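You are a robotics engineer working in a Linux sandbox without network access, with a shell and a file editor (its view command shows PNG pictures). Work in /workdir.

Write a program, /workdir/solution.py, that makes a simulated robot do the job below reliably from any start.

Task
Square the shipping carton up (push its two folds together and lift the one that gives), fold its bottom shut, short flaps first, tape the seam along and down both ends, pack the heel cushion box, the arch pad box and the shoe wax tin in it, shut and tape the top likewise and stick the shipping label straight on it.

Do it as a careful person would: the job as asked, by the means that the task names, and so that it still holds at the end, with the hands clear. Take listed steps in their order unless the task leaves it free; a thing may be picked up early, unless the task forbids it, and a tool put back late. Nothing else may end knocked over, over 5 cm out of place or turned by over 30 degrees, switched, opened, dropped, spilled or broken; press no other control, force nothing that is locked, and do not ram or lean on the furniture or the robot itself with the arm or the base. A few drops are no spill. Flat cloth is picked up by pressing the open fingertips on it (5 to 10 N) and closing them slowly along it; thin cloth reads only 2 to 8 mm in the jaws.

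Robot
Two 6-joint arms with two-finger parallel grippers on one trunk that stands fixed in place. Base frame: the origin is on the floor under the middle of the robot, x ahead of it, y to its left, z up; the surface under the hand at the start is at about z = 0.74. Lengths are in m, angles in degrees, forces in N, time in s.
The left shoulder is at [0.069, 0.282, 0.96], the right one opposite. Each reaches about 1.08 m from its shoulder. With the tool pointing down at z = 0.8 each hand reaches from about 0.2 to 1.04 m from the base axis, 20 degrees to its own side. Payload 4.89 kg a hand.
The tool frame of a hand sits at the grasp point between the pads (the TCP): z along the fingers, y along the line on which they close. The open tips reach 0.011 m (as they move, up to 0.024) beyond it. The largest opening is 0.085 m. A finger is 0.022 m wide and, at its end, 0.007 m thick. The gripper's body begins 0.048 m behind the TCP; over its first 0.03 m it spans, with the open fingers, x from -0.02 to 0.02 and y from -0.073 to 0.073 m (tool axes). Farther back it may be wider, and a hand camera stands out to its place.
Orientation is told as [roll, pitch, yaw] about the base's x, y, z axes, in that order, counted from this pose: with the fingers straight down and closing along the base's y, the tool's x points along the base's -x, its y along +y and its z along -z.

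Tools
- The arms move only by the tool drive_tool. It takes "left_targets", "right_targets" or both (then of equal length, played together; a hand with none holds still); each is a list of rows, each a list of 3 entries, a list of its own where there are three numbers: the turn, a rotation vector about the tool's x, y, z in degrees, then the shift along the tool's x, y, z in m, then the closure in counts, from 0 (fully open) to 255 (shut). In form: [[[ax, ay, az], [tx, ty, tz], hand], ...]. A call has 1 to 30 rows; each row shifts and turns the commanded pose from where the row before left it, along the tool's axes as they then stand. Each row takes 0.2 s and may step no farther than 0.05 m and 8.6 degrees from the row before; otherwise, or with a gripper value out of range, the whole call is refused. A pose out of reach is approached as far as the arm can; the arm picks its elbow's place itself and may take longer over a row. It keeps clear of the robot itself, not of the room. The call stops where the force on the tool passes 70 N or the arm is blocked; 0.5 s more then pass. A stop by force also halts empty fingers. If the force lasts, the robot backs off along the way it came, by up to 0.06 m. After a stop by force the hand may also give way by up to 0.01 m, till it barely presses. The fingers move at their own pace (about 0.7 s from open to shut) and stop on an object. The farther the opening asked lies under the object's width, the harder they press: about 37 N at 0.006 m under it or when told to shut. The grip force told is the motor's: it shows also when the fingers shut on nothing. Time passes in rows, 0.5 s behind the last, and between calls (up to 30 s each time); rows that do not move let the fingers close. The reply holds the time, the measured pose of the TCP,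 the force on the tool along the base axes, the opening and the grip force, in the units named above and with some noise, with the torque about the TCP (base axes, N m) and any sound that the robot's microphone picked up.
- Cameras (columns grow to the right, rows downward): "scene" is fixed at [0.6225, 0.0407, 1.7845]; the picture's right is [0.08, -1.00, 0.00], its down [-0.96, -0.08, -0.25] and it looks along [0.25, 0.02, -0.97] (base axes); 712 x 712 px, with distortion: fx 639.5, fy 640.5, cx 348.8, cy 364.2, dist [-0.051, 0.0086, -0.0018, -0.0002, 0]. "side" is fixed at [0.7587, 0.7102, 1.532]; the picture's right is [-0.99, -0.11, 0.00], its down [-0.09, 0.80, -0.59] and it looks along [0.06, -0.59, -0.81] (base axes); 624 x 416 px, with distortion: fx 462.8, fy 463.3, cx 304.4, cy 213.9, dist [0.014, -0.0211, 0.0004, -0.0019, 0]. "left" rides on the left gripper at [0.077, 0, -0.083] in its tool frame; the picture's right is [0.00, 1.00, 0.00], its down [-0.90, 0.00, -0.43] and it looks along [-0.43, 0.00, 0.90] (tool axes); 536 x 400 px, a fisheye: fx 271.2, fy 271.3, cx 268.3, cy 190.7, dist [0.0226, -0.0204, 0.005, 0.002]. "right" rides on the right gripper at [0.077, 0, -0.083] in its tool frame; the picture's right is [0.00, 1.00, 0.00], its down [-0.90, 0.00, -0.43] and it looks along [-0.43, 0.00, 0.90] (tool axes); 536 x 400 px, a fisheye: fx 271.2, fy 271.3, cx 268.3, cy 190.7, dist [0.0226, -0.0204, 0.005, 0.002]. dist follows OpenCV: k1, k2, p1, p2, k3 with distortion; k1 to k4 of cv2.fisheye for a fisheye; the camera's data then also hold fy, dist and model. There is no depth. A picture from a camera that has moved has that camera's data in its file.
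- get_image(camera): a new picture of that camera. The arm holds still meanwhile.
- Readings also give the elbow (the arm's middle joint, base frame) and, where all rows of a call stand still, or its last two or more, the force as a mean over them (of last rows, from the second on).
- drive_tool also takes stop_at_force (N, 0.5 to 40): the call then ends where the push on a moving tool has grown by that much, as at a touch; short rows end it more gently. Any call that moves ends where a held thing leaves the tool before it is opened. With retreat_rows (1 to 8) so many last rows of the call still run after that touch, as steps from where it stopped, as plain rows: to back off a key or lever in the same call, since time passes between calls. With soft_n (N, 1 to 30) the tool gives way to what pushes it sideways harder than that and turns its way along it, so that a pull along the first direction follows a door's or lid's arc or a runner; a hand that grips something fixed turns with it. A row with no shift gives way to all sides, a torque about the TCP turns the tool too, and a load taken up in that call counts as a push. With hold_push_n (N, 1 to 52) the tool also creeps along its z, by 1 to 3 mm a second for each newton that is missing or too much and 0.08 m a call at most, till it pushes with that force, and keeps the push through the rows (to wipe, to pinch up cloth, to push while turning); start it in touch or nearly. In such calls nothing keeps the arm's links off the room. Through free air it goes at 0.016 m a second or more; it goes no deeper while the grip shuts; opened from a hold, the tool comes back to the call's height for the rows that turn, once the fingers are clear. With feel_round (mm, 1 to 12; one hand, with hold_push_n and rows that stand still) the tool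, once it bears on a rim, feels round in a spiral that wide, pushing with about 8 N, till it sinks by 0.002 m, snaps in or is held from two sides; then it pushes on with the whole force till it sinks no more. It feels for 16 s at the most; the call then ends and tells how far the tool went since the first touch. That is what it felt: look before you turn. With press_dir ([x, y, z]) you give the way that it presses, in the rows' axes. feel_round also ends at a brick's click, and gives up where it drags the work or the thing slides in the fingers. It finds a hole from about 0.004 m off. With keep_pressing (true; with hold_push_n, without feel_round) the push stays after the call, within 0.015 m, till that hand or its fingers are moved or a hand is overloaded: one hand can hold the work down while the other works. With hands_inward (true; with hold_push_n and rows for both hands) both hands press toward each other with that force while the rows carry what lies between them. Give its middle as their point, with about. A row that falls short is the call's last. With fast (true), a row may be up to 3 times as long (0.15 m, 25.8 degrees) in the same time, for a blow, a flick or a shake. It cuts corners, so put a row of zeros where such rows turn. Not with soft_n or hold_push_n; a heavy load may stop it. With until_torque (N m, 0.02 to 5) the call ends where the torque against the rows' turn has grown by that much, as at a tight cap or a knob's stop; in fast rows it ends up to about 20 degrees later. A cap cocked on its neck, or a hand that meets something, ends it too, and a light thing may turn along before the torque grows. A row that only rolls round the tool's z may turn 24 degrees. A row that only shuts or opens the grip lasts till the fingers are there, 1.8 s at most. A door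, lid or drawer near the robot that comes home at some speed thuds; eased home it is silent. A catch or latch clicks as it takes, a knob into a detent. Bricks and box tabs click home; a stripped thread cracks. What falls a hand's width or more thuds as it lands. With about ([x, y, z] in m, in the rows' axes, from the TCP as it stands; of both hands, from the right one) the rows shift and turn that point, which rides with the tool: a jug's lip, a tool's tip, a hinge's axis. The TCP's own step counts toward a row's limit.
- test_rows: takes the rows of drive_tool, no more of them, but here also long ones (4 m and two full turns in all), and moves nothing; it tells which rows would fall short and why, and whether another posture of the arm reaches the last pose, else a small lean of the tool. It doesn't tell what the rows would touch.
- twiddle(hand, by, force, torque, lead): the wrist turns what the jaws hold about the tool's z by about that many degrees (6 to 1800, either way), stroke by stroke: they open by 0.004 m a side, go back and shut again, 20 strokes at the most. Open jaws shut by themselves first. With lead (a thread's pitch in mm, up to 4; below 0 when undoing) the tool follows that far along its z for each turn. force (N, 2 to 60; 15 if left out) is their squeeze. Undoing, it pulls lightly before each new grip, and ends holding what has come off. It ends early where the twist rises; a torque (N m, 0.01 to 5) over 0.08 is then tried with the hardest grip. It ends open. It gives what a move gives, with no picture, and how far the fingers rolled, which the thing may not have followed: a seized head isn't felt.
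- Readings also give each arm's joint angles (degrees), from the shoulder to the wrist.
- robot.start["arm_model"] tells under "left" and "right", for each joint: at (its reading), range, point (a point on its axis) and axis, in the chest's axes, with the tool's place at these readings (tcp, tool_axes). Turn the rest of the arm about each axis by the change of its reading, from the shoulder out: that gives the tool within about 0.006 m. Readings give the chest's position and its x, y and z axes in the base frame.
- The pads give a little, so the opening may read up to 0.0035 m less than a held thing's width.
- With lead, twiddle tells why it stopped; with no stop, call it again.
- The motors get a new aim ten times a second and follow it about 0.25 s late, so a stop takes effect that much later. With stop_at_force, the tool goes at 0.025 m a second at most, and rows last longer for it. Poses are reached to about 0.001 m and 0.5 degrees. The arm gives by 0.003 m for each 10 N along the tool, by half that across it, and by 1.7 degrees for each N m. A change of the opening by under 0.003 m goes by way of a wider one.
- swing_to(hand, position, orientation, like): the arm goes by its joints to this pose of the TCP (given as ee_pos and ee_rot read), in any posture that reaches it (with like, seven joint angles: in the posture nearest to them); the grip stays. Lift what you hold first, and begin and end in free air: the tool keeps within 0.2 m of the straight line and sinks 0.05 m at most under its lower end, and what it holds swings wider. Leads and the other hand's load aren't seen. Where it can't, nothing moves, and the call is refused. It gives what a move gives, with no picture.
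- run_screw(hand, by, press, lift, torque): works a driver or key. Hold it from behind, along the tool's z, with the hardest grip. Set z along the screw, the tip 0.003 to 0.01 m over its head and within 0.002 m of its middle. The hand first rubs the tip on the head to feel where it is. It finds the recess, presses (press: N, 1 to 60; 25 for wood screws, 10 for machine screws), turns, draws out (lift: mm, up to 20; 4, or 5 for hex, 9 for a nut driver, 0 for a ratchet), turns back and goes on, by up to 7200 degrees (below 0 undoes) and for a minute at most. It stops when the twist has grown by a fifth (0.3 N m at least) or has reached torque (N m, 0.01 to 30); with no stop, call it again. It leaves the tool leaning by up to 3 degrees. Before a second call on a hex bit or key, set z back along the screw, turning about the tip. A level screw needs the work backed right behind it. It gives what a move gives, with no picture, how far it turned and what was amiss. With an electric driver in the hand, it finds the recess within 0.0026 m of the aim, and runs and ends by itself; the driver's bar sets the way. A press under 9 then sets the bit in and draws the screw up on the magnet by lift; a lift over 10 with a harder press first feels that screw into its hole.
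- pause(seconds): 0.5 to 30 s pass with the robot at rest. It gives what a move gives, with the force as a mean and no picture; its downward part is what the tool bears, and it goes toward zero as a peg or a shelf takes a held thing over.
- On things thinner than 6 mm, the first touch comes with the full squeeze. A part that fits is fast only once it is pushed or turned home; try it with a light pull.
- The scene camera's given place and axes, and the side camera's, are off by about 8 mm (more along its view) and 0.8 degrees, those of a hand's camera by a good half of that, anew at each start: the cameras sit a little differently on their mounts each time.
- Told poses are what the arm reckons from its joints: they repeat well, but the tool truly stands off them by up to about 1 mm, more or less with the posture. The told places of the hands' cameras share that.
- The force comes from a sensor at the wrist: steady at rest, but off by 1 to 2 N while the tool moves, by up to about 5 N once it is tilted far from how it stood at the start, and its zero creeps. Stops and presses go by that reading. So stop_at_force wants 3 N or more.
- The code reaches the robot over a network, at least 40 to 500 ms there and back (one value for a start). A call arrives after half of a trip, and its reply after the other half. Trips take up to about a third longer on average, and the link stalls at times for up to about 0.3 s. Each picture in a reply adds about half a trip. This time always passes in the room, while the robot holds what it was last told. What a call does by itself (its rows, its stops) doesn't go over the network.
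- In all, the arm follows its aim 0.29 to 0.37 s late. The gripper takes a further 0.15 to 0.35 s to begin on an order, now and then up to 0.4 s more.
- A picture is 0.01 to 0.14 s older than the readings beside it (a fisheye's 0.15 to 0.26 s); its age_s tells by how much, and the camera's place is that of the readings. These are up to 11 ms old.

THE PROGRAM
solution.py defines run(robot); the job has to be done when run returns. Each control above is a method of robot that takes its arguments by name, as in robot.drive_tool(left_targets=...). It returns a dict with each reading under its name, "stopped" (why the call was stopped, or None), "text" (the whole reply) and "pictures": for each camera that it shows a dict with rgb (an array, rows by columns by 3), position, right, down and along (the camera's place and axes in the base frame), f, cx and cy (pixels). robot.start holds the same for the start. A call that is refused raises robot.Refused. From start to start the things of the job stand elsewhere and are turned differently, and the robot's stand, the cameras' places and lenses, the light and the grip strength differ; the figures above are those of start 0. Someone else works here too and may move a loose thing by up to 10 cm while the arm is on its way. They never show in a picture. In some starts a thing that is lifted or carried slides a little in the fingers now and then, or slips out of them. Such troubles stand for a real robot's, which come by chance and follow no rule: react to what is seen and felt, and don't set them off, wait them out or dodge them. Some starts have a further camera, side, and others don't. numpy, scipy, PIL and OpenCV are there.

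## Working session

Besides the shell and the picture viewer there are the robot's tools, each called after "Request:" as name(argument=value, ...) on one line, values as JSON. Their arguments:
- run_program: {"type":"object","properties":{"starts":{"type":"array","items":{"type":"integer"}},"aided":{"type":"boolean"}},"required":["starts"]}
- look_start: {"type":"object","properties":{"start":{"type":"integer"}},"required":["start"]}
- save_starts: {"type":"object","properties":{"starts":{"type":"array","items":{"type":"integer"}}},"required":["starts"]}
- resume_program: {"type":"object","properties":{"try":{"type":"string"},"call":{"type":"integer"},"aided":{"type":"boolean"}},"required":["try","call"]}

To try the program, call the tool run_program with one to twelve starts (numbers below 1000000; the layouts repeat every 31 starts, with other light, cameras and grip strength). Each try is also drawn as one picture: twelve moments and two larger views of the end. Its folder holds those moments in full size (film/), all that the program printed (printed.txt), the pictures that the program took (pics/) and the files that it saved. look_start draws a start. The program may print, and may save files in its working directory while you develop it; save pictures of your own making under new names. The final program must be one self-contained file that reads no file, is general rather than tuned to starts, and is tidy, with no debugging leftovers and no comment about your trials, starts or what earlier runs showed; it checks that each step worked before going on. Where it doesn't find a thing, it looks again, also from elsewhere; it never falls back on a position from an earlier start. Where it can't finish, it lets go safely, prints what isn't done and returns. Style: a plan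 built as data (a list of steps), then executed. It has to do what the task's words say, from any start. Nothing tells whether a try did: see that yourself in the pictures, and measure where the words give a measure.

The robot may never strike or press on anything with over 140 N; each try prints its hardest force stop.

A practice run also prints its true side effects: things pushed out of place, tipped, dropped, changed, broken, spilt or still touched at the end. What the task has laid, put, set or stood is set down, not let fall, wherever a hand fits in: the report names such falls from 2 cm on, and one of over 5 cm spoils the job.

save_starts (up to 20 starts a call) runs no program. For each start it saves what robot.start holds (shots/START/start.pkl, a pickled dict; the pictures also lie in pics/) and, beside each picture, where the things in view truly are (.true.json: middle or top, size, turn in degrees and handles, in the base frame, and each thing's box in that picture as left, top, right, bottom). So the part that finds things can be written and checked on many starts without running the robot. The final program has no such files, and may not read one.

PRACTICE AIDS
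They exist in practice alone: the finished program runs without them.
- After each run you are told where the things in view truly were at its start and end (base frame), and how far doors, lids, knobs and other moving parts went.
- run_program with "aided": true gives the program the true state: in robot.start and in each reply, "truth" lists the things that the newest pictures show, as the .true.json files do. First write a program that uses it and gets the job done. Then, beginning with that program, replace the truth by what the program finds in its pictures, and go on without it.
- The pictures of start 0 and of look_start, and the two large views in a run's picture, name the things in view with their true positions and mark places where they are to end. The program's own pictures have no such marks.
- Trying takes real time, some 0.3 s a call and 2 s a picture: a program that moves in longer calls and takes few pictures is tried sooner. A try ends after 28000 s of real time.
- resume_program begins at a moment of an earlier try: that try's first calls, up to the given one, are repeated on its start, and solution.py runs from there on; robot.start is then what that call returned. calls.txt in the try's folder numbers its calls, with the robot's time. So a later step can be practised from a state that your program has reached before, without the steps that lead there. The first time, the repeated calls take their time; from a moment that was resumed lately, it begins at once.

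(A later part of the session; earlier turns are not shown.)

View /workdir/v/mont0.png

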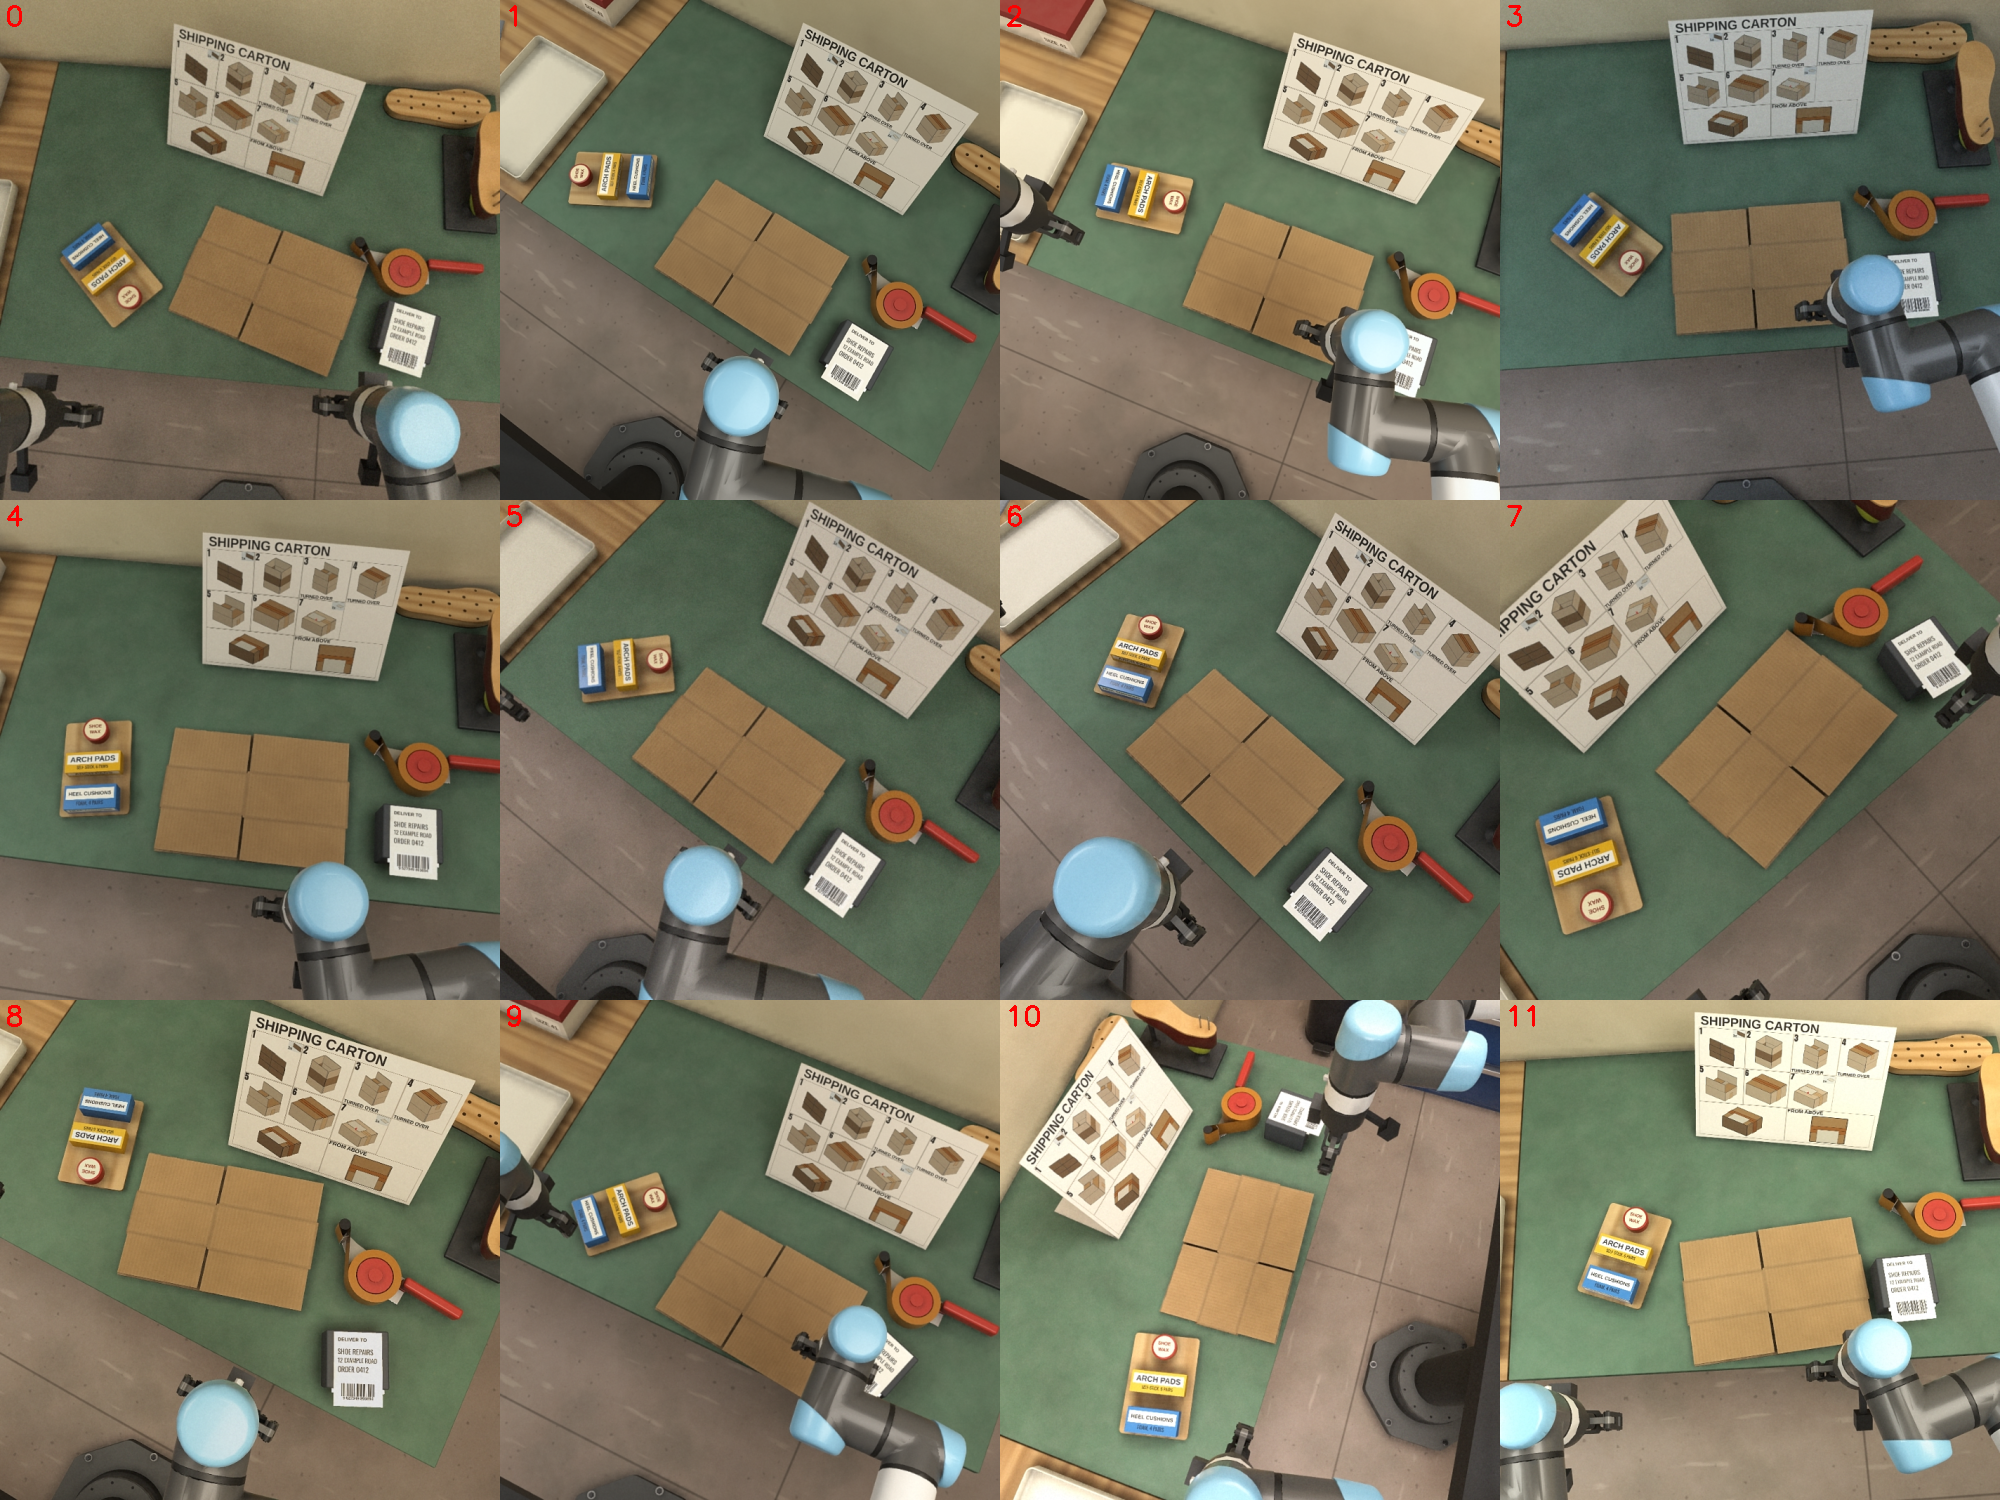

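View /workdir/v/card.png

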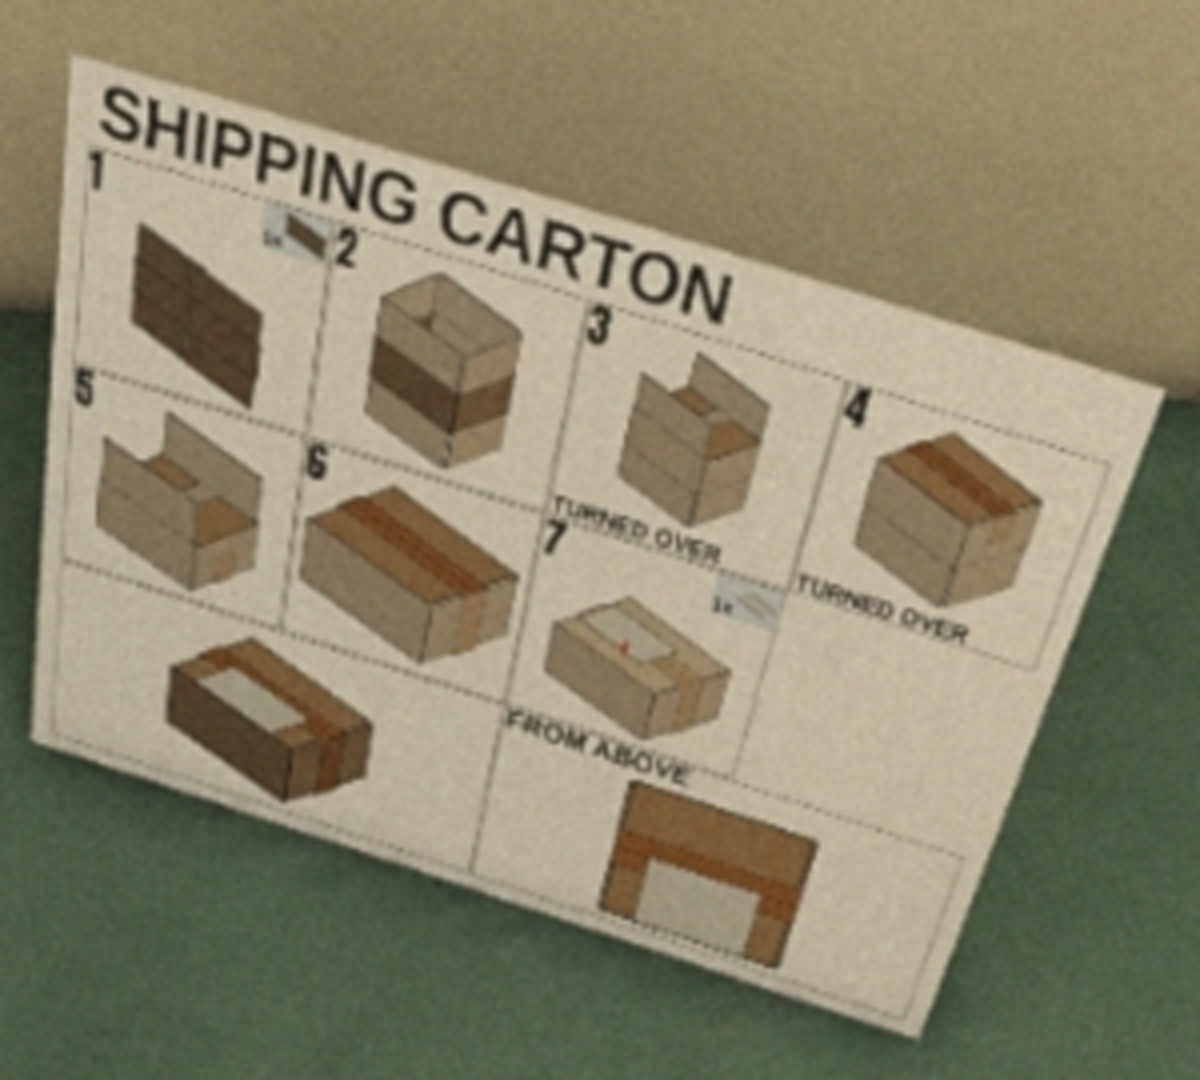

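View /workdir/v/gun.png

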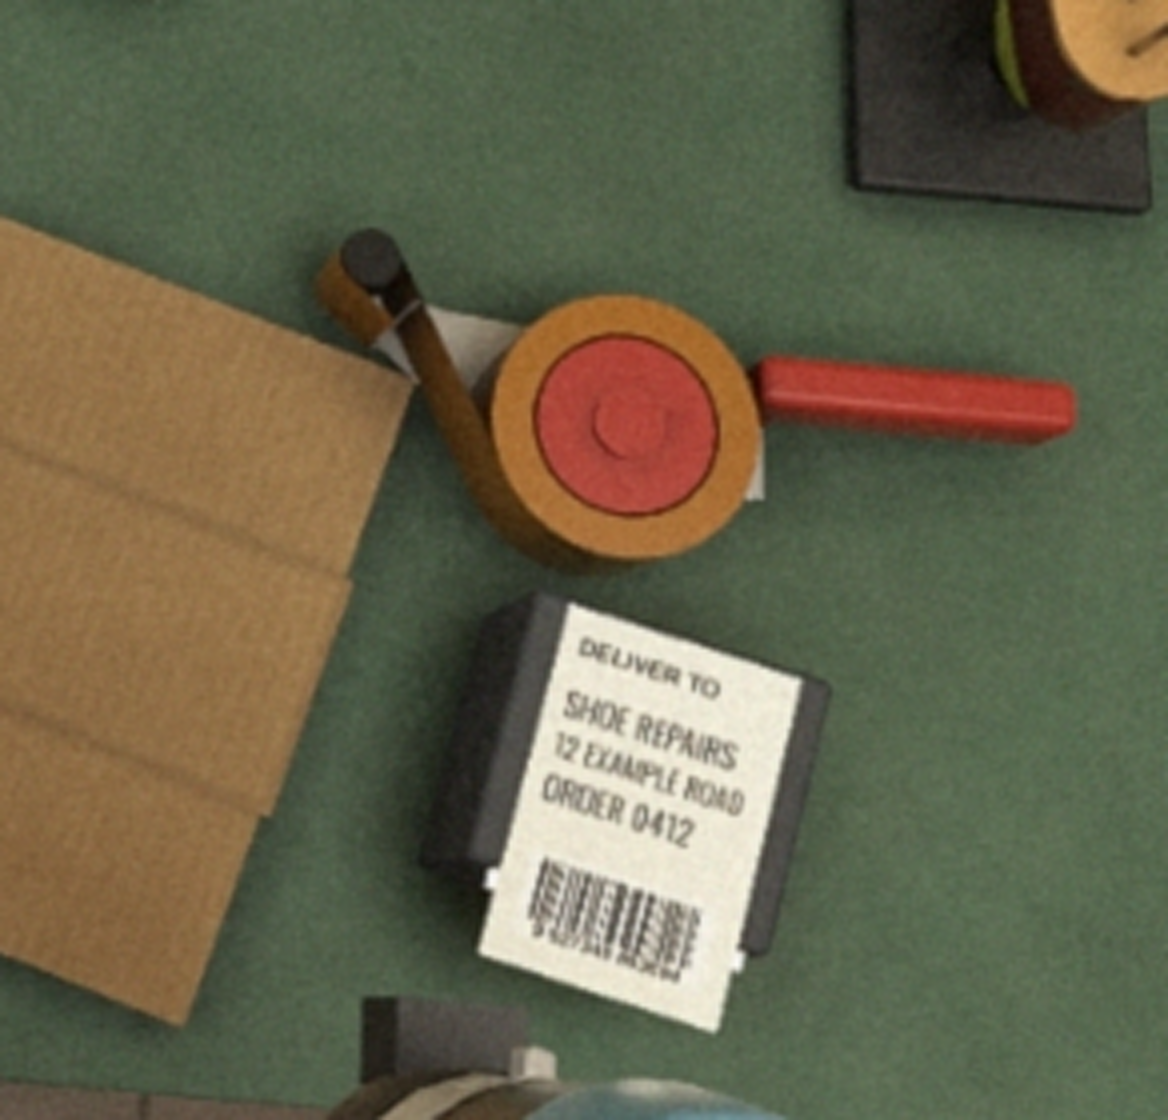

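```bash
cd /workdir; cat > tools/tab.py <<'EOF'
import pickle, json, numpy as np, glob
for i in range(31):
    th={}
    for f in glob.glob(f'shots/{i}/pics/*.true.json'):
        for t in json.load(open(f))['things']: th[t['name']]=t
    def g(n):
        t=th.get(n)
        if not t: return '   --   '
        return '%.3f %6.3f %4d'%(t['centre'][0],t['centre'][1],t['yaw'])
    gun=[t for n,t in th.items() if 'gun' in n]
    s=''
    if gun: s='%s %s %s %s'%(gun[0]['name'][:4],gun[0]['centre'],gun[0]['yaw'],gun[0]['handles'][0])
    print('%2d'%i,'C',g('shipping carton'),'| F',g('label feeder'),'| B',g('order board'),'|',s)
    if i==0: ref={n:t.get('size') for n,t in th.items()}
    for n,t in th.items():
        if n in ref and t.get('size')!=ref[n]: print('   diff',n,t.get('size'))
        if n not in ref: ref[n]=t.get('size'); print('   new',t)
EOF
python3 tools/tab.py
```

```text
 0 C 0.845  0.090 -107 | F 0.731 -0.304 -104 | B 0.818  0.382  136 | red  [0.883, -0.338, 0.769] 90.0 [0.9, -0.432, 0.769]
 1 C 0.788  0.120  -90 | F 0.723 -0.290  -90 | B 0.783  0.457   29 | 
 2 C 0.788  0.070  -90 | F 0.723 -0.340  -90 | B    --    | 
   new {'name': 'shipping carton right wall', 'centre': [0.788, -0.13, 0.745], 'moves': 'turns', 'axis': [-1.0, 0.0, 0.0], 'pivot': [0.788, -0.04, 0.743], 'now': 2.0, 'shut_open': [90.0, 0.0]}
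   new {'name': 'shipping carton right top flap', 'centre': [0.88, -0.13, 0.745], 'handles': [[0.918, -0.13, 0.745]], 'moves': 'turns', 'axis': [0.0, -1.0, 0.03], 'pivot': [0.835, -0.13, 0.745], 'now': -0.0, 'shut_open': [90.0, 0.0]}
   new {'name': 'shipping carton left wall', 'centre': [0.788, 0.09, 0.749], 'moves': 'turns', 'axis': [-1.0, 0.0, 0.0], 'pivot': [0.788, 0.0, 0.75], 'now': 2.0, 'shut_open': [90.0, 0.0], 'box': [58, 167, 149, 220]}
 3 C 0.788  0.020  -90 | F 0.723 -0.390  -90 | B    --    | 
   new {'name': 'shipping carton front top flap', 'centre': [0.884, 0.02, 0.742], 'handles': [[0.922, 0.02, 0.742]], 'moves': 'turns', 'axis': [0.0, -1.0, 0.0], 'pivot': [0.839, 0.02, 0.742], 'now': 0.0, 'shut_open': [90.0, 0.0]}
   new {'name': 'shipping carton left top flap', 'centre': [0.88, 0.04, 0.749], 'handles': [[0.918, 0.04, 0.749]], 'moves': 'turns', 'axis': [0.0, 1.0, -0.03], 'pivot': [0.835, 0.04, 0.749], 'now': 0.0, 'shut_open': [90.0, 0.0], 'box': [34, 304, 67, 331]}
 4 C 0.788  0.020  -90 | F 0.723 -0.390  -90 | B 0.813  0.285  -81 | 
 5 C 0.788  0.170  -90 | F 0.723 -0.240  -90 | B 0.811  0.430 -136 | 
 6 C 0.788  0.020  -90 | F 0.723 -0.390  -90 | B 0.823  0.271  -63 | 
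 7 C 0.787  0.090  -81 | F 0.740 -0.320  -99 | B 0.848  0.419   70 | red  [0.898, -0.332, 0.769] 87.0 [0.91, -0.426, 0.769]
 8 C 0.812  0.119  -74 | F 0.708 -0.333  -65 | B 0.894  0.371  108 | 
 9 C 0.754 -0.005  -96 | F 0.717 -0.378 -110 | B 0.799  0.290 -134 | red  [0.885, -0.444, 0.769] 87.0 [0.897, -0.538, 0.769]
10 C 0.754  0.045  -87 | F 0.738 -0.428  -95 | B 0.825  0.313 -167 | 
11 C 0.807  0.081  -85 | F 0.798 -0.285  -88 | B    --    | 
12 C 0.749  0.076  -73 | F 0.740 -0.386  -89 | B 0.772  0.345  -59 | 
13 C 0.830  0.001  -89 | F 0.701 -0.379  -71 | B 0.831  0.279  122 | 
14 C 0.838  0.170  -90 | F 0.773 -0.240  -90 | B    --    | red  [0.938, -0.305, 0.769] 90.0 [0.955, -0.399, 0.769]
15 C 0.788  0.170  -90 | F 0.723 -0.240  -90 | B 0.803  0.475   92 | 
16 C 0.753 -0.009  -63 | F 0.692 -0.390  -74 | B 0.882  0.303  -36 | 
17 C 0.794  0.037  -91 | F 0.740 -0.355  -87 | B 0.777  0.347 -154 | 
18 C 0.815  0.251  -78 | F 0.726 -0.150  -79 | B    --    | 
19 C 0.828  0.108  -74 | F 0.702 -0.270  -63 | B 0.722  0.349  178 | red  [0.88, -0.346, 0.769] 87.0 [0.893, -0.441, 0.769]
20 C 0.817  0.128  -93 | F 0.740 -0.263  -94 | B 0.784  0.351   80 | 
21 C 0.825  0.017  -99 | F 0.727 -0.345 -102 | B 0.907  0.293   46 | 
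22 C    --    | F 0.702 -0.258 -112 | B 0.770  0.499   63 | 
23 C 0.757  0.178  -97 | F 0.736 -0.259  -87 | B 0.771  0.484  -76 | 
24 C 0.834  0.259 -103 | F 0.726 -0.122  -55 | B    --    | 
25 C 0.788  0.070  -90 | F 0.723 -0.340  -90 | B    --    | 
26 C 0.813  0.072  -67 | F 0.703 -0.290 -110 | B 0.735  0.392 -109 | 
27 C 0.837  0.052  -87 | F 0.738 -0.319  -77 | B 0.873  0.317    4 | red  [0.948, -0.397, 0.769] 89.0 [0.964, -0.491, 0.769]
28 C    --    | F 0.690 -0.141 -100 | B 0.735  0.491 -154 | 
29 C    --    | F 0.702 -0.350 -124 | B 0.800  0.342   59 | 
30 C 0.832 -0.003  -86 | F 0.686 -0.381  -85 | B 0.890  0.273  147 | 
```

```bash
cd /workdir; mkdir -p dev; cat > dev/lib0.py <<'EOF'
import numpy as np, cv2, json, time
from scipy.spatial.transform import Rotation as Rot
R0=np.diag([-1.,1.,-1.])
def rpy(r,p,y): return Rot.from_euler('xyz',[r,p,y],degrees=True).as_matrix()@R0
def rot(axis,deg):
    a=np.asarray(axis,float); return Rot.from_rotvec(a/np.linalg.norm(a)*np.radians(deg)).as_matrix()
def V(*a): return np.array(a,float)
def unit(v): v=np.asarray(v,float); return v/np.linalg.norm(v)
def frame(z,x):
    z=unit(z); x=np.asarray(x,float); x=unit(x-z*(x@z)); return np.column_stack([x,np.cross(z,x),z])
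X,Y,Z=np.eye(3)
class Bot:
    def __init__(s,robot,grips=None):
        s.r=robot; s.last=robot.start; s.p={}; s.R={}; s.g={}; s.n=0
        for h in('left','right'):
            s.sync(h); s.g[h]=int(np.clip(round((0.085-s.last[h+'_opening'])/0.085*255),0,255))
        if grips: s.g.update(grips)
    def meas(s,h): return np.array(s.last[h+'_ee_pos']),rpy(*s.last[h+'_ee_rot'])
    def sync(s,h): s.p[h],s.R[h]=s.meas(h)
    def F(s,h): return np.array(s.last[h+'_contact_force'])
    def show(s,tag='',hs=('left','right')):
        l=s.last; out='%s t=%.1f'%(tag,l['t'])
        for h in hs: out+=' | %s %s %s F%s T%s o%.4f'%(h[0],l[h+'_ee_pos'],l[h+'_ee_rot'],l[h+'_contact_force'],l[h+'_ft_torque'],l[h+'_opening'])
        if l.get('stopped'): out+=' STOP '+str(l['stopped'])
        for ln in l['text'].split('\n'):
            if 'sound' in ln or 'hear' in ln: out+=' '+ln
        print(out)
    def move(s,left=None,right=None,step=0.04,turn=8.0,hold=0,**kw):
        W={h:w for h,w in(('left',left),('right',right)) if w is not None}
        W={h:([w] if isinstance(w,tuple) else list(w)) for h,w in W.items()}
        n=max(len(w) for w in W.values())
        cur={h:(s.p[h],s.R[h],s.g[h]) for h in W}
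        path={h:[] for h in W}
        for i in range(n):
            tg={};k=1
            for h,w in W.items():
                t=w[i] if i<len(w) else (None,None)
                t=tuple(t)+(None,)*(3-len(t))
                t=tuple(c if v is None else v for c,v in zip(cur[h],t)); tg[h]=t
                d=np.linalg.norm(t[0]-cur[h][0]); a=np.degrees(Rot.from_matrix(cur[h][1].T@t[1]).magnitude())
                k=max(k,int(np.ceil(d/step-1e-6)),int(np.ceil(a/turn-1e-6)))
            for h in W:
                p0,Ra,g0=cur[h]; p1,Rb,g1=tg[h]; rv=Rot.from_matrix(Ra.T@Rb).as_rotvec()
                for j in range(1,k+1): path[h].append((p0+(p1-p0)*j/k,Ra@Rot.from_rotvec(rv*j/k).as_matrix(),g1))
                cur[h]=tg[h]
        for h in W: path[h]+=[path[h][-1]]*hold
        N=len(next(iter(path.values())))
        for a in range(0,N,30):
            args={}
            for h in W:
                rows=[];p,R=s.p[h],s.R[h]
                for q,Q,g in path[h][a:a+30]:
                    rows.append([[round(float(v),4) for v in np.degrees(Rot.from_matrix(R.T@Q).as_rotvec())],[round(float(v),6) for v in R.T@(q-p)],int(g)]); p,R=q,Q
                args[h+'_targets']=rows; s.p[h],s.R[h],s.g[h]=p,R,g
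            s.last=s.r.drive_tool(**args,**kw)
            if s.last['stopped'] or any(k in kw for k in('soft_n','hold_push_n')):
                for h in W: s.sync(h)
                if s.last['stopped']: return False
        return True
    def grip(s,**g):
        return s.move(**{h:(None,None,v) for h,v in g.items()})
    def swing(s,h,p,R,like=None):
        e=Rot.from_matrix(R@R0).as_euler('xyz',degrees=True)
        kw={} if like is None else {'like':[float(v) for v in like]}
        s.last=s.r.swing_to(hand=h,position=[float(v) for v in p],orientation=[float(v) for v in e],**kw); s.sync(h)
    def pause(s,t=0.5): s.last=s.r.pause(seconds=t)
    def pic(s,cam):
        r=s.r.get_image(camera=cam); s.last=r if 'left_ee_pos' in r else s.last
        return r['pictures'][cam]
    def truth(s,short=True):
        T=s.last.get('truth') or []
        if isinstance(T,dict): T=T.get('things',T)
        return {t['name']:t for t in T}
    def tell(s,tag=''):
        o=[]
        for n,t in s.truth().items():
            m=n.replace('shipping ','').replace('carton ','')
            if 'now' in t: o.append('%s=%.0f'%(''.join(w[0] for w in m.split()),t['now']))
            elif n in('shipping carton','red tape gun','shipping label'): o.append('%s%s y%s t%s'%(m,t['centre'],t.get('yaw'),t.get('tilt')))
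        print('  T',tag,' '.join(sorted(o)))
EOF
cat > tools/b.sh <<'EOF'
#!/bin/bash
cat /workdir/dev/lib0.py "$@" > /workdir/solution.py; python3 -m py_compile /workdir/solution.py && echo built
EOF
chmod +x tools/b.sh
cat > dev/e1.py <<'EOF'
def run(robot):
    b=Bot(robot)
    print(type(robot.start.get('truth')), [m for m in dir(robot) if not m.startswith('_')])
    G=V(0.888,-0.405,0.769)
    b.move(right=(V(0.80,-0.33,0.98),rpy(0,0,0)))
    print(b.last['text']); print(list(b.last.keys()), list(b.last.get('pictures',{})))
    b.pic('right'); print(b.last['text']); b.tell()
    tip=V(0.91,-0.29,0.77)
    for R,d in((rpy(0,25,0),0.17),(rpy(0,-10,0),0.15),(rpy(0,-15,-60),0.15),(rpy(0,-15,-110),0.15),(rpy(0,25,-90),0.17)):
        along=R@V(-0.43,0,0.9); down=R@V(-0.9,0,-0.43)
        look=unit(along-0.25*down)
        p=tip-look*(d+0.04)-R@V(0.077,0,-0.083)
        print(p)
        if p[2]<0.83: p[2]=0.83
        b.move(right=(p,R)); b.show(hs=['right'])
        b.pic('right'); b.tell()
    b.move(right=(V(0.70,-0.40,1.0),rpy(0,0,0)))
    b.pic('scene'); b.tell()
    print(b.last['truth'])
EOF
tools/b.sh dev/e1.py
```

```text
built
```

Request:
run_program(starts=[2], aided=true)

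```text
start 2: the program ran to its end; ended at 18 s after 14 calls; force stops 0; side effects: none; picture: runs/003_start2/film.png
truly, at the start (base frame, m): shipping carton middle [0.788, 0.07, 0.742], turned -90.0 degrees; heel cushion box middle [0.853, 0.449, 0.767], turned -171.0 degrees; shipping carton inside top [0.743, 0.07, 0.833], turned -90.0 degrees; arch pad box middle [0.865, 0.37, 0.764], turned -171.0 degrees; shoe wax tin middle [0.877, 0.292, 0.761], turned -171.0 degrees; shipping label middle [0.709, -0.34, 0.815], turned -90.0 degrees; shipping carton back bottom flap middle [0.692, -0.11, 0.752], turned to 0.0 degrees (shut 90.0, open 0.0); shipping carton right bottom flap middle [0.696, -0.13, 0.745], turned to -0.0 degrees (shut 90.0, open 0.0); shipping carton back wall middle [0.788, -0.11, 0.752], turned to 178.0 degrees (shut 90.0, open 0.0); shipping carton right wall middle [0.788, -0.13, 0.745], turned to 2.0 degrees (shut 90.0, open 0.0); label feeder middle [0.723, -0.34, 0.777], turned -90.0 degrees; shipping carton back top flap middle [0.884, -0.11, 0.752], turned to 0.0 degrees (shut 90.0, open 0.0); shipping carton right top flap middle [0.88, -0.13, 0.745], turned to -0.0 degrees (shut 90.0, open 0.0); shipping carton front bottom flap middle [0.692, 0.07, 0.742], turned to 0.0 degrees (shut 90.0, open 0.0); shipping carton left bottom flap middle [0.696, 0.09, 0.749], turned to 0.0 degrees (shut 90.0, open 0.0); shipping carton left wall middle [0.788, 0.09, 0.749], turned to 2.0 degrees (shut 90.0, open 0.0)
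truly, at the end (base frame, m): shipping carton middle [0.788, 0.07, 0.742], turned -90.0 degrees; heel cushion box middle [0.853, 0.449, 0.767], turned -171.0 degrees; shipping carton inside top [0.743, 0.07, 0.833], turned -90.0 degrees; arch pad box middle [0.865, 0.37, 0.764], turned -171.0 degrees; shoe wax tin middle [0.877, 0.292, 0.761], turned -171.0 degrees; shipping label middle [0.709, -0.34, 0.815], turned -90.0 degrees; label feeder middle [0.723, -0.34, 0.777], turned -90.0 degrees; order board middle [0.865, 0.372, 0.744], turned -171.0 degrees; red tape gun middle [0.888, -0.405, 0.769], turned 90.0 degrees; shipping carton right bottom flap middle [0.696, -0.13, 0.745], turned to -0.0 degrees (shut 90.0, open 0.0); shipping carton back bottom flap middle [0.692, -0.11, 0.752], turned to 0.0 degrees (shut 90.0, open 0.0); shipping carton left bottom flap middle [0.696, 0.09, 0.749], turned to 0.0 degrees (shut 90.0, open 0.0); shipping carton right wall middle [0.788, -0.13, 0.745], turned to 2.0 degrees (shut 90.0, open 0.0); shipping carton back wall middle [0.788, -0.11, 0.752], turned to 178.0 degrees (shut 90.0, open 0.0); shipping carton left wall middle [0.788, 0.09, 0.749], turned to 2.0 degrees (shut 90.0, open 0.0)
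truly, parts that move: shipping carton back bottom flap turns from 90 (shut) to 0 (open) degrees: 0 at the start, 0 to 0 on the way, 0 at the end; shipping carton right bottom flap turns from 90 (shut) to 0 (open) degrees: -0 at the start, -0 to -0 on the way, -0 at the end; shipping carton back wall turns from 90 (shut) to 0 (open) degrees: 178 at the start, 178 to 178 on the way, 178 at the end; shipping carton right wall turns from 90 (shut) to 0 (open) degrees: 2 at the start, 2 to 2 on the way, 2 at the end; shipping carton back top flap turns from 90 (shut) to 0 (open) degrees: 0 at the start, 0 to 0 on the way, 0 at the end; shipping carton right top flap turns from 90 (shut) to 0 (open) degrees: -0 at the start, -0 to -0 on the way, -0 at the end; shipping carton front bottom flap turns from 90 (shut) to 0 (open) degrees: 0 at the start, 0 to 0 on the way, 0 at the end; shipping carton left bottom flap turns from 90 (shut) to 0 (open) degrees: 0 at the start, 0 to 0 on the way, 0 at the end
8, 0.07, 0.742], 'size': [0.22, 0.101, 0.004], 'yaw': -90.0, 'tilt': 0, 'foot_top_z': [0.74, 0.743]}, {'name': 'heel cushion box', 'centre': [0.853, 0.449, 0.767], 'size': [0.11, 0.052, 0.036], 'yaw': -171.0, 'tilt': 0, 'foot_top_z': [0.749, 0.785]}, {'name': 'shipping carton inside', 'top': [0.743, 0.07, 0.833], 'size': [0.208, 0.168], 'yaw': -90.0}, {'name': 'arch pad box', 'centre': [0.865, 0.37, 0.764], 'size': [0.12, 0.046, 0.03], 'yaw': -171.0, 'tilt': 0, 'foot_top_z': [0.749, 0.779]}, {'name': 'shoe wax tin', 'centre': [0.877, 0.292, 0.761], 'size': [0.056, 0.056, 0.025], 'yaw': -171.0, 'tilt': 0, 'foot_top_z': [0.749, 0.774]}, {'name': 'shipping label', 'centre': [0.709, -0.34, 0.815], 'size': [0.092, 0.138, 0.0], 'yaw': -90.0, 'tilt': 0, 'foot_top_z': [0.815, 0.816]},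 {'name': 'label feeder', 'centre': [0.723, -0.34, 0.777], 'size': [0.12, 0.118, 0.075], 'yaw': -90.0, 'tilt': 0, 'foot_top_z': [0.74, 0.815]}, {'name': 'order board', 'centre': [0.865, 0.372, 0.744], 'size': [0.15, 0.22, 0.009], 'yaw': -171.0, 'tilt': 0, 'foot_top_z': [0.74, 0.749]}, {'name': 'red tape gun', 'centre': [0.888, -0.405, 0.769], 'size': [0.307, 0.125, 0.058], 'yaw': 90.0, 'tilt': 0, 'foot_top_z': [0.74, 0.798], 'handles': [[0.905, -0.499, 0.769]]}, {'name': 'shipping carton right bottom flap', 'centre': [0.696, -0.13, 0.745], 'handles': [[0.658, -0.101, 0.744]], 'moves': 'turns', 'axis': [0.0, 1.0, -0.03], 'pivot': [0.741, -0.13, 0.745], 'now': -0.0, 'shut_open': [90.0, 0.0]}, {'name': 'shipping carton back bottom flap', 'centre': [0.692, -0.11, 0.752], 'handles': [[0.654, -0.146, 0.752]], 'moves': 'turns', 'axis': [0.0, -1.0, 0.0], 'pivot': [0.737, -0.11, 0.752], 'now': 0.0, 'shut_open': [90.0, 0.0]}, {'name': 'shipping carton left bottom flap', 'centre': [0.696, 0.09, 0.749], 'handles': [[0.658, 0.061, 0.75]], 'moves': 'turns', 'axis': [0.0, -1.0, 0.03], 'pivot': [0.741, 0.09, 0.749], 'now': 0.0, 'shut_open': [90.0, 0.0]}, {'name': 'shipping carton right wall', 'centre': [0.788, -0.13, 0.745], 'moves': 'turns', 'axis': [-1.0, 0.0, 0.0], 'pivot': [0.788, -0.04, 0.743], 'now': 2.0, 'shut_open': [90.0, 0.0]}, {'name': 'shipping carton back wall', 'centre': [0.788, -0.11, 0.752], 'moves': 'turns', 'axis': [-1.0, 0.0, 0.0], 'pivot': [0.788, -0.22, 0.75], 'now': 178.0, 'shut_open': [90.0, 0.0]}, {'name': 'shipping carton left wall', 'centre': [0.788, 0.09, 0.749], 'moves': 'turns', 'axis': [-1.0, 0.0, 0.0], 'pivot': [0.788, 0.0, 0.75], 'now': 2.0, 'shut_open': [90.0, 0.0]}]
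```

```bash
cd /workdir; ls runs/003_start2 runs/003_start2/pics; cut -c1-400 runs/003_start2/printed.txt | head -50; cat runs/003_start2/calls.txt | cut -c1-150 | head -5
cat > tools/grid.py <<'EOF'
import sys, cv2, numpy as np, glob
# usage: grid.py out cols scale [crop=x0,y0,x1,y1] files...
out=sys.argv[1]; cols=int(sys.argv[2]); sc=float(sys.argv[3]); a=sys.argv[4:]; crop=None
ims=[]
for f in a:
    if f.startswith('crop='):
        crop=[int(v) for v in f[5:].split(',')] if f[5:] else None; continue
    im=cv2.imread(f)
    if crop: im=im[crop[1]:crop[3],crop[0]:crop[2]]
    im=cv2.resize(im,None,fx=sc,fy=sc,interpolation=cv2.INTER_CUBIC if sc>1 else cv2.INTER_AREA)
    cv2.putText(im,f.split('/')[-1][:-4],(3,14),0,0.5,(0,255,255),1); ims.append(im)
rows=[]
for i in range(0,len(ims),cols):
    r=ims[i:i+cols]; h=max(m.shape[0] for m in r)
    rows.append(np.hstack([np.pad(m,((0,h-m.shape[0]),(0,0),(0,0))) for m in r]))
w=max(r.shape[1] for r in rows)
cv2.imwrite('/workdir/v/'+out+'.png',np.vstack([np.pad(r,((0,0),(0,w-r.shape[1]),(0,0))) for r in rows]))
EOF
python3 tools/grid.py a 3 1.2 runs/003_start2/pics/0*right.png
```

```text
runs/003_start2:
calls.txt
film
film.png
pics
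printed.txt
solution.py

runs/003_start2/pics:
000_left.json
000_left.png
000_right.json
000_right.png
000_scene.json
000_scene.png
000_side.json
000_side.png
002_right.json
002_right.png
004_right.json
004_right.png
007_right.json
007_right.png
009_right.json
009_right.png
012_right.json
012_right.png
014_right.json
014_right.png
017_scene.json
017_scene.png
<class 'list'> ['Refused', 'start']
t: 2.0
left_ee_pos: [0.676, 0.3933, 1.0562]
left_ee_rot: [0.0, 0.0, 0.0]
left_contact_force: [-0.2, 0.2, 0.4]
left_ft_torque: [-0.03, -0.02, 0.0]
left_opening: 0.0853
left_grip_force: 0.1
left_joint angles: [-10.1, 15.9, 0.0, 84.5, 100.4, 90.0, -10.1]
left_elbow: [0.1761, 0.4328, 1.369]
right_ee_pos: [0.799, -0.3304, 0.9802]
right_ee_rot: [0.1, 0.1, 0.0]
right_contact_force: [-0.1, 0.2, 0.0]
right_ft_torque: [-0.02, 0.0, -0.01]
right_opening: 0.0853
right_grip_force: 0.1
right_joint angles: [-3.5, 35.9, 0.0, 66.1, 102.0, 89.9, -3.5]
right_elbow: [0.309, -0.428, 1.3039]
right joints allow a turn about the tool's z of: [170.0, -170.0]
chest position: [0.0003, -0.0002, 0.96]
chest axes: [[1.0, -0.0001, -0.0001], [0.0001, 1.0, 0.0], [0.0001, 0.0, 1.0]]
['stopped', 'text', 't', 'left_ee_pos', 'left_ee_rot', 'left_contact_force', 'left_ft_torque', 'left_opening', 'left_grip_force', 'left_joint angles', 'left_elbow', 'right_ee_pos', 'right_ee_rot', 'right_contact_force', 'right_ft_torque', 'right_opening', 'right_grip_force', 'right_joint angles', 'right_elbow', "right joints allow a turn about the tool's z of", 'chest position', 'chest axes', 'tru
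t: 2.0
left_ee_pos: [0.676, 0.3933, 1.0562]
left_ee_rot: [0.0, 0.0, 0.0]
left_contact_force: [-0.2, 0.2, 0.4]
left_ft_torque: [-0.03, -0.02, 0.0]
left_opening: 0.0853
left_grip_force: 0.1
left_joint angles: [-10.1, 15.9, 0.0, 84.5, 100.4, 90.0, -10.1]
left_elbow: [0.1761, 0.4328, 1.369]
right_ee_pos: [0.799, -0.3304, 0.9802]
right_ee_rot: [0.1, 0.1, 0.0]
right_contact_force: [-0.1, 0.2, 0.0]
right_ft_torque: [-0.02, 0.0, -0.01]
right_opening: 0.0853
right_grip_force: 0.1
right_joint angles: [-3.5, 35.9, 0.0, 66.1, 102.0, 89.9, -3.5]
right_elbow: [0.309, -0.428, 1.3039]
right joints allow a turn about the tool's z of: [170.0, -170.0]
chest position: [0.0003, -0.0002, 0.96]
chest axes: [[1.0, -0.0001, -0.0001], [0.0001, 1.0, 0.0], [0.0001, 0.0, 1.0]]
  T  bbf=0 btf=0 bw=178 carton[0.788, 0.07, 0.742] y-90.0 t0 label[0.709, -0.34, 0.815] y-90.0 t0 rbf=-0 red tape gun[0.888, -0.405, 0.769] y90.0 t0 rtf=-0 rw=2
[ 0.99372767 -0.29        0.86643355]
 t=4.4 | r [0.896, -0.3101, 0.9231] [-0.1, 12.2, 0.0] F[-0.5, -1.2, -1.2] T[0.2, 0.0, -0.02] o0.0853
  T  bbf=0 btf=0 bw=178 carton[0.788, 0.07, 0.742] y-90.0 t0 label[0.709, -0.34, 0.815] y-90.0 t0 rbf=-0 red tape gun[0.888, -0.405, 0.769] y90.0 t0 rtf=-0 rw=2
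[ 0.93060409 -0.29        0.87840976]
 t=6.6 | r [0.8314, -0.31, 0.9211] [-0.1, -22.7, 0.0] F[-0.4, -0.4, -0.5] T[0.03, -0.07, 0.01] o0.0853
  T  bbf=0 btf=0 bw=178 carton[0.788, 0.07, 0.742] y-90.0 t0 label[0.709, -0.34, 0.815] y-90.0 t0 rbf=-0 red tape gun[0.888, -0.405, 0.769] y90.0 t0 rtf=-0 rw=2
[ 0.91553858 -0.29959309  0.87979299]
1 2.0 s drive_tool
2 2.2 s get_image
3 4.4 s drive_tool
4 4.5 s get_image
5 6.6 s drive_tool
```

View /workdir/v/a.png

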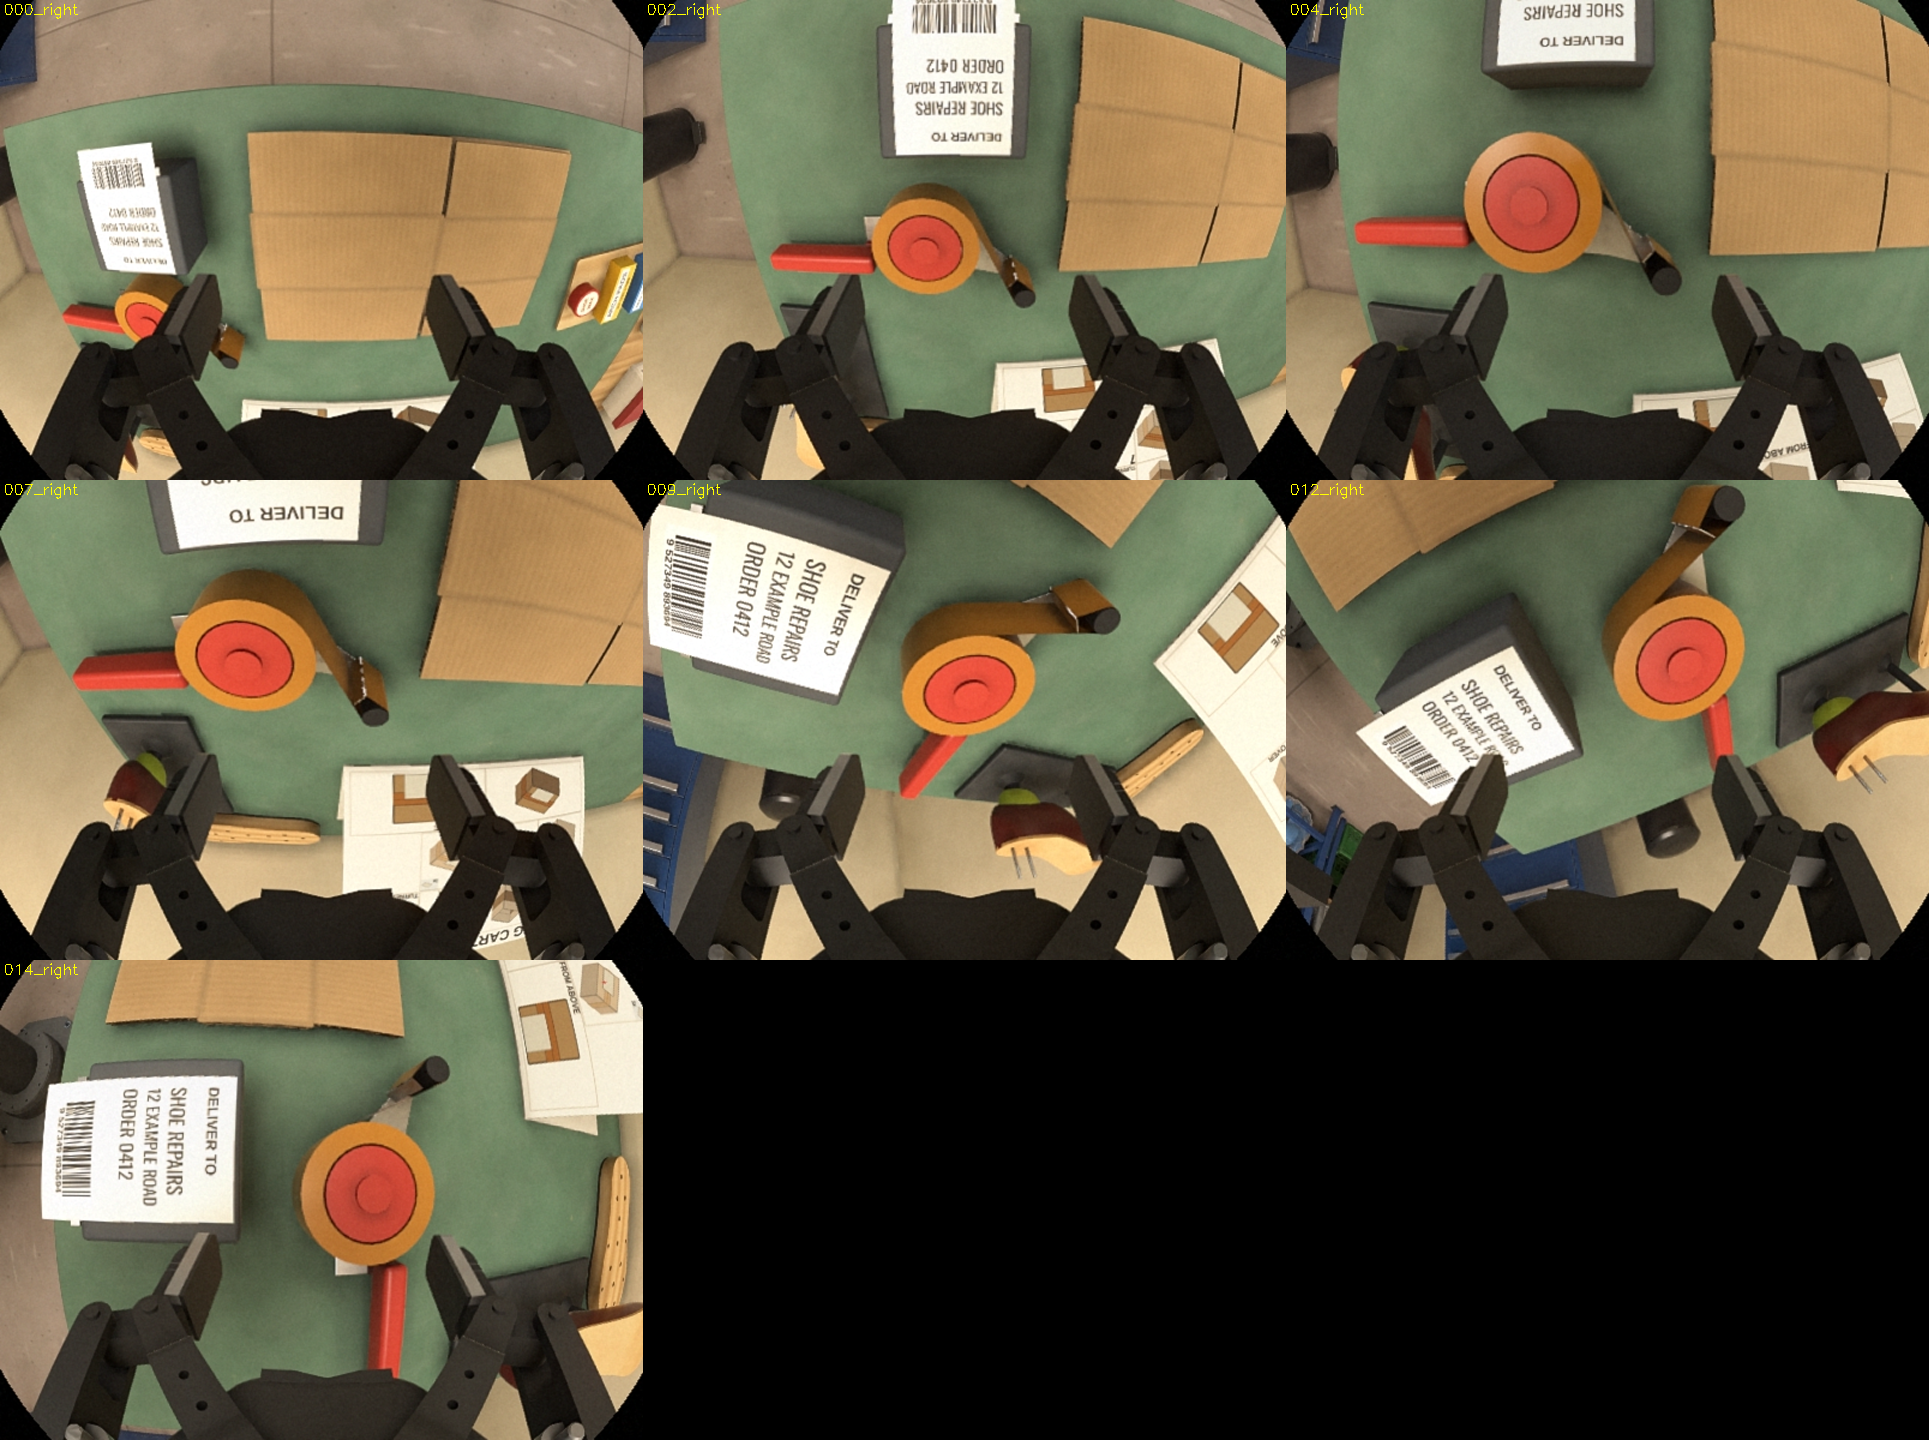

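```bash
cd /workdir; grep " t=" runs/003_start2/printed.txt; python3 tools/grid.py a 2 4.5 crop=250,100,400,260 runs/003_start2/pics/004_right.png crop=230,110,380,270 runs/003_start2/pics/007_right.png crop=270,50,420,170 runs/003_start2/pics/009_right.png crop=270,0,420,120 runs/003_start2/pics/012_right.png  crop=270,60,420,180 runs/003_start2/pics/014_right.png crop=250,170,400,290 runs/003_start2/pics/002_right.png
```

```text
 t=4.4 | r [0.896, -0.3101, 0.9231] [-0.1, 12.2, 0.0] F[-0.5, -1.2, -1.2] T[0.2, 0.0, -0.02] o0.0853
 t=6.6 | r [0.8314, -0.31, 0.9211] [-0.1, -22.7, 0.0] F[-0.4, -0.4, -0.5] T[0.03, -0.07, 0.01] o0.0853
 t=9.3 | r [0.8161, -0.3195, 0.9192] [11.6, -20.9, -63.7] F[0.1, 1.0, -0.6] T[-0.19, 0.01, -0.05] o0.0853
 t=11.8 | r [0.8073, -0.3206, 0.9173] [12.0, -10.5, -112.4] F[0.1, -0.8, -0.3] T[0.07, 0.04, 0.0] o0.0853
 t=14.2 | r [0.8139, -0.3944, 0.9051] [14.2, 24.4, -83.9] F[-0.2, 0.4, -0.5] T[0.01, -0.04, 0.0] o0.0853
```

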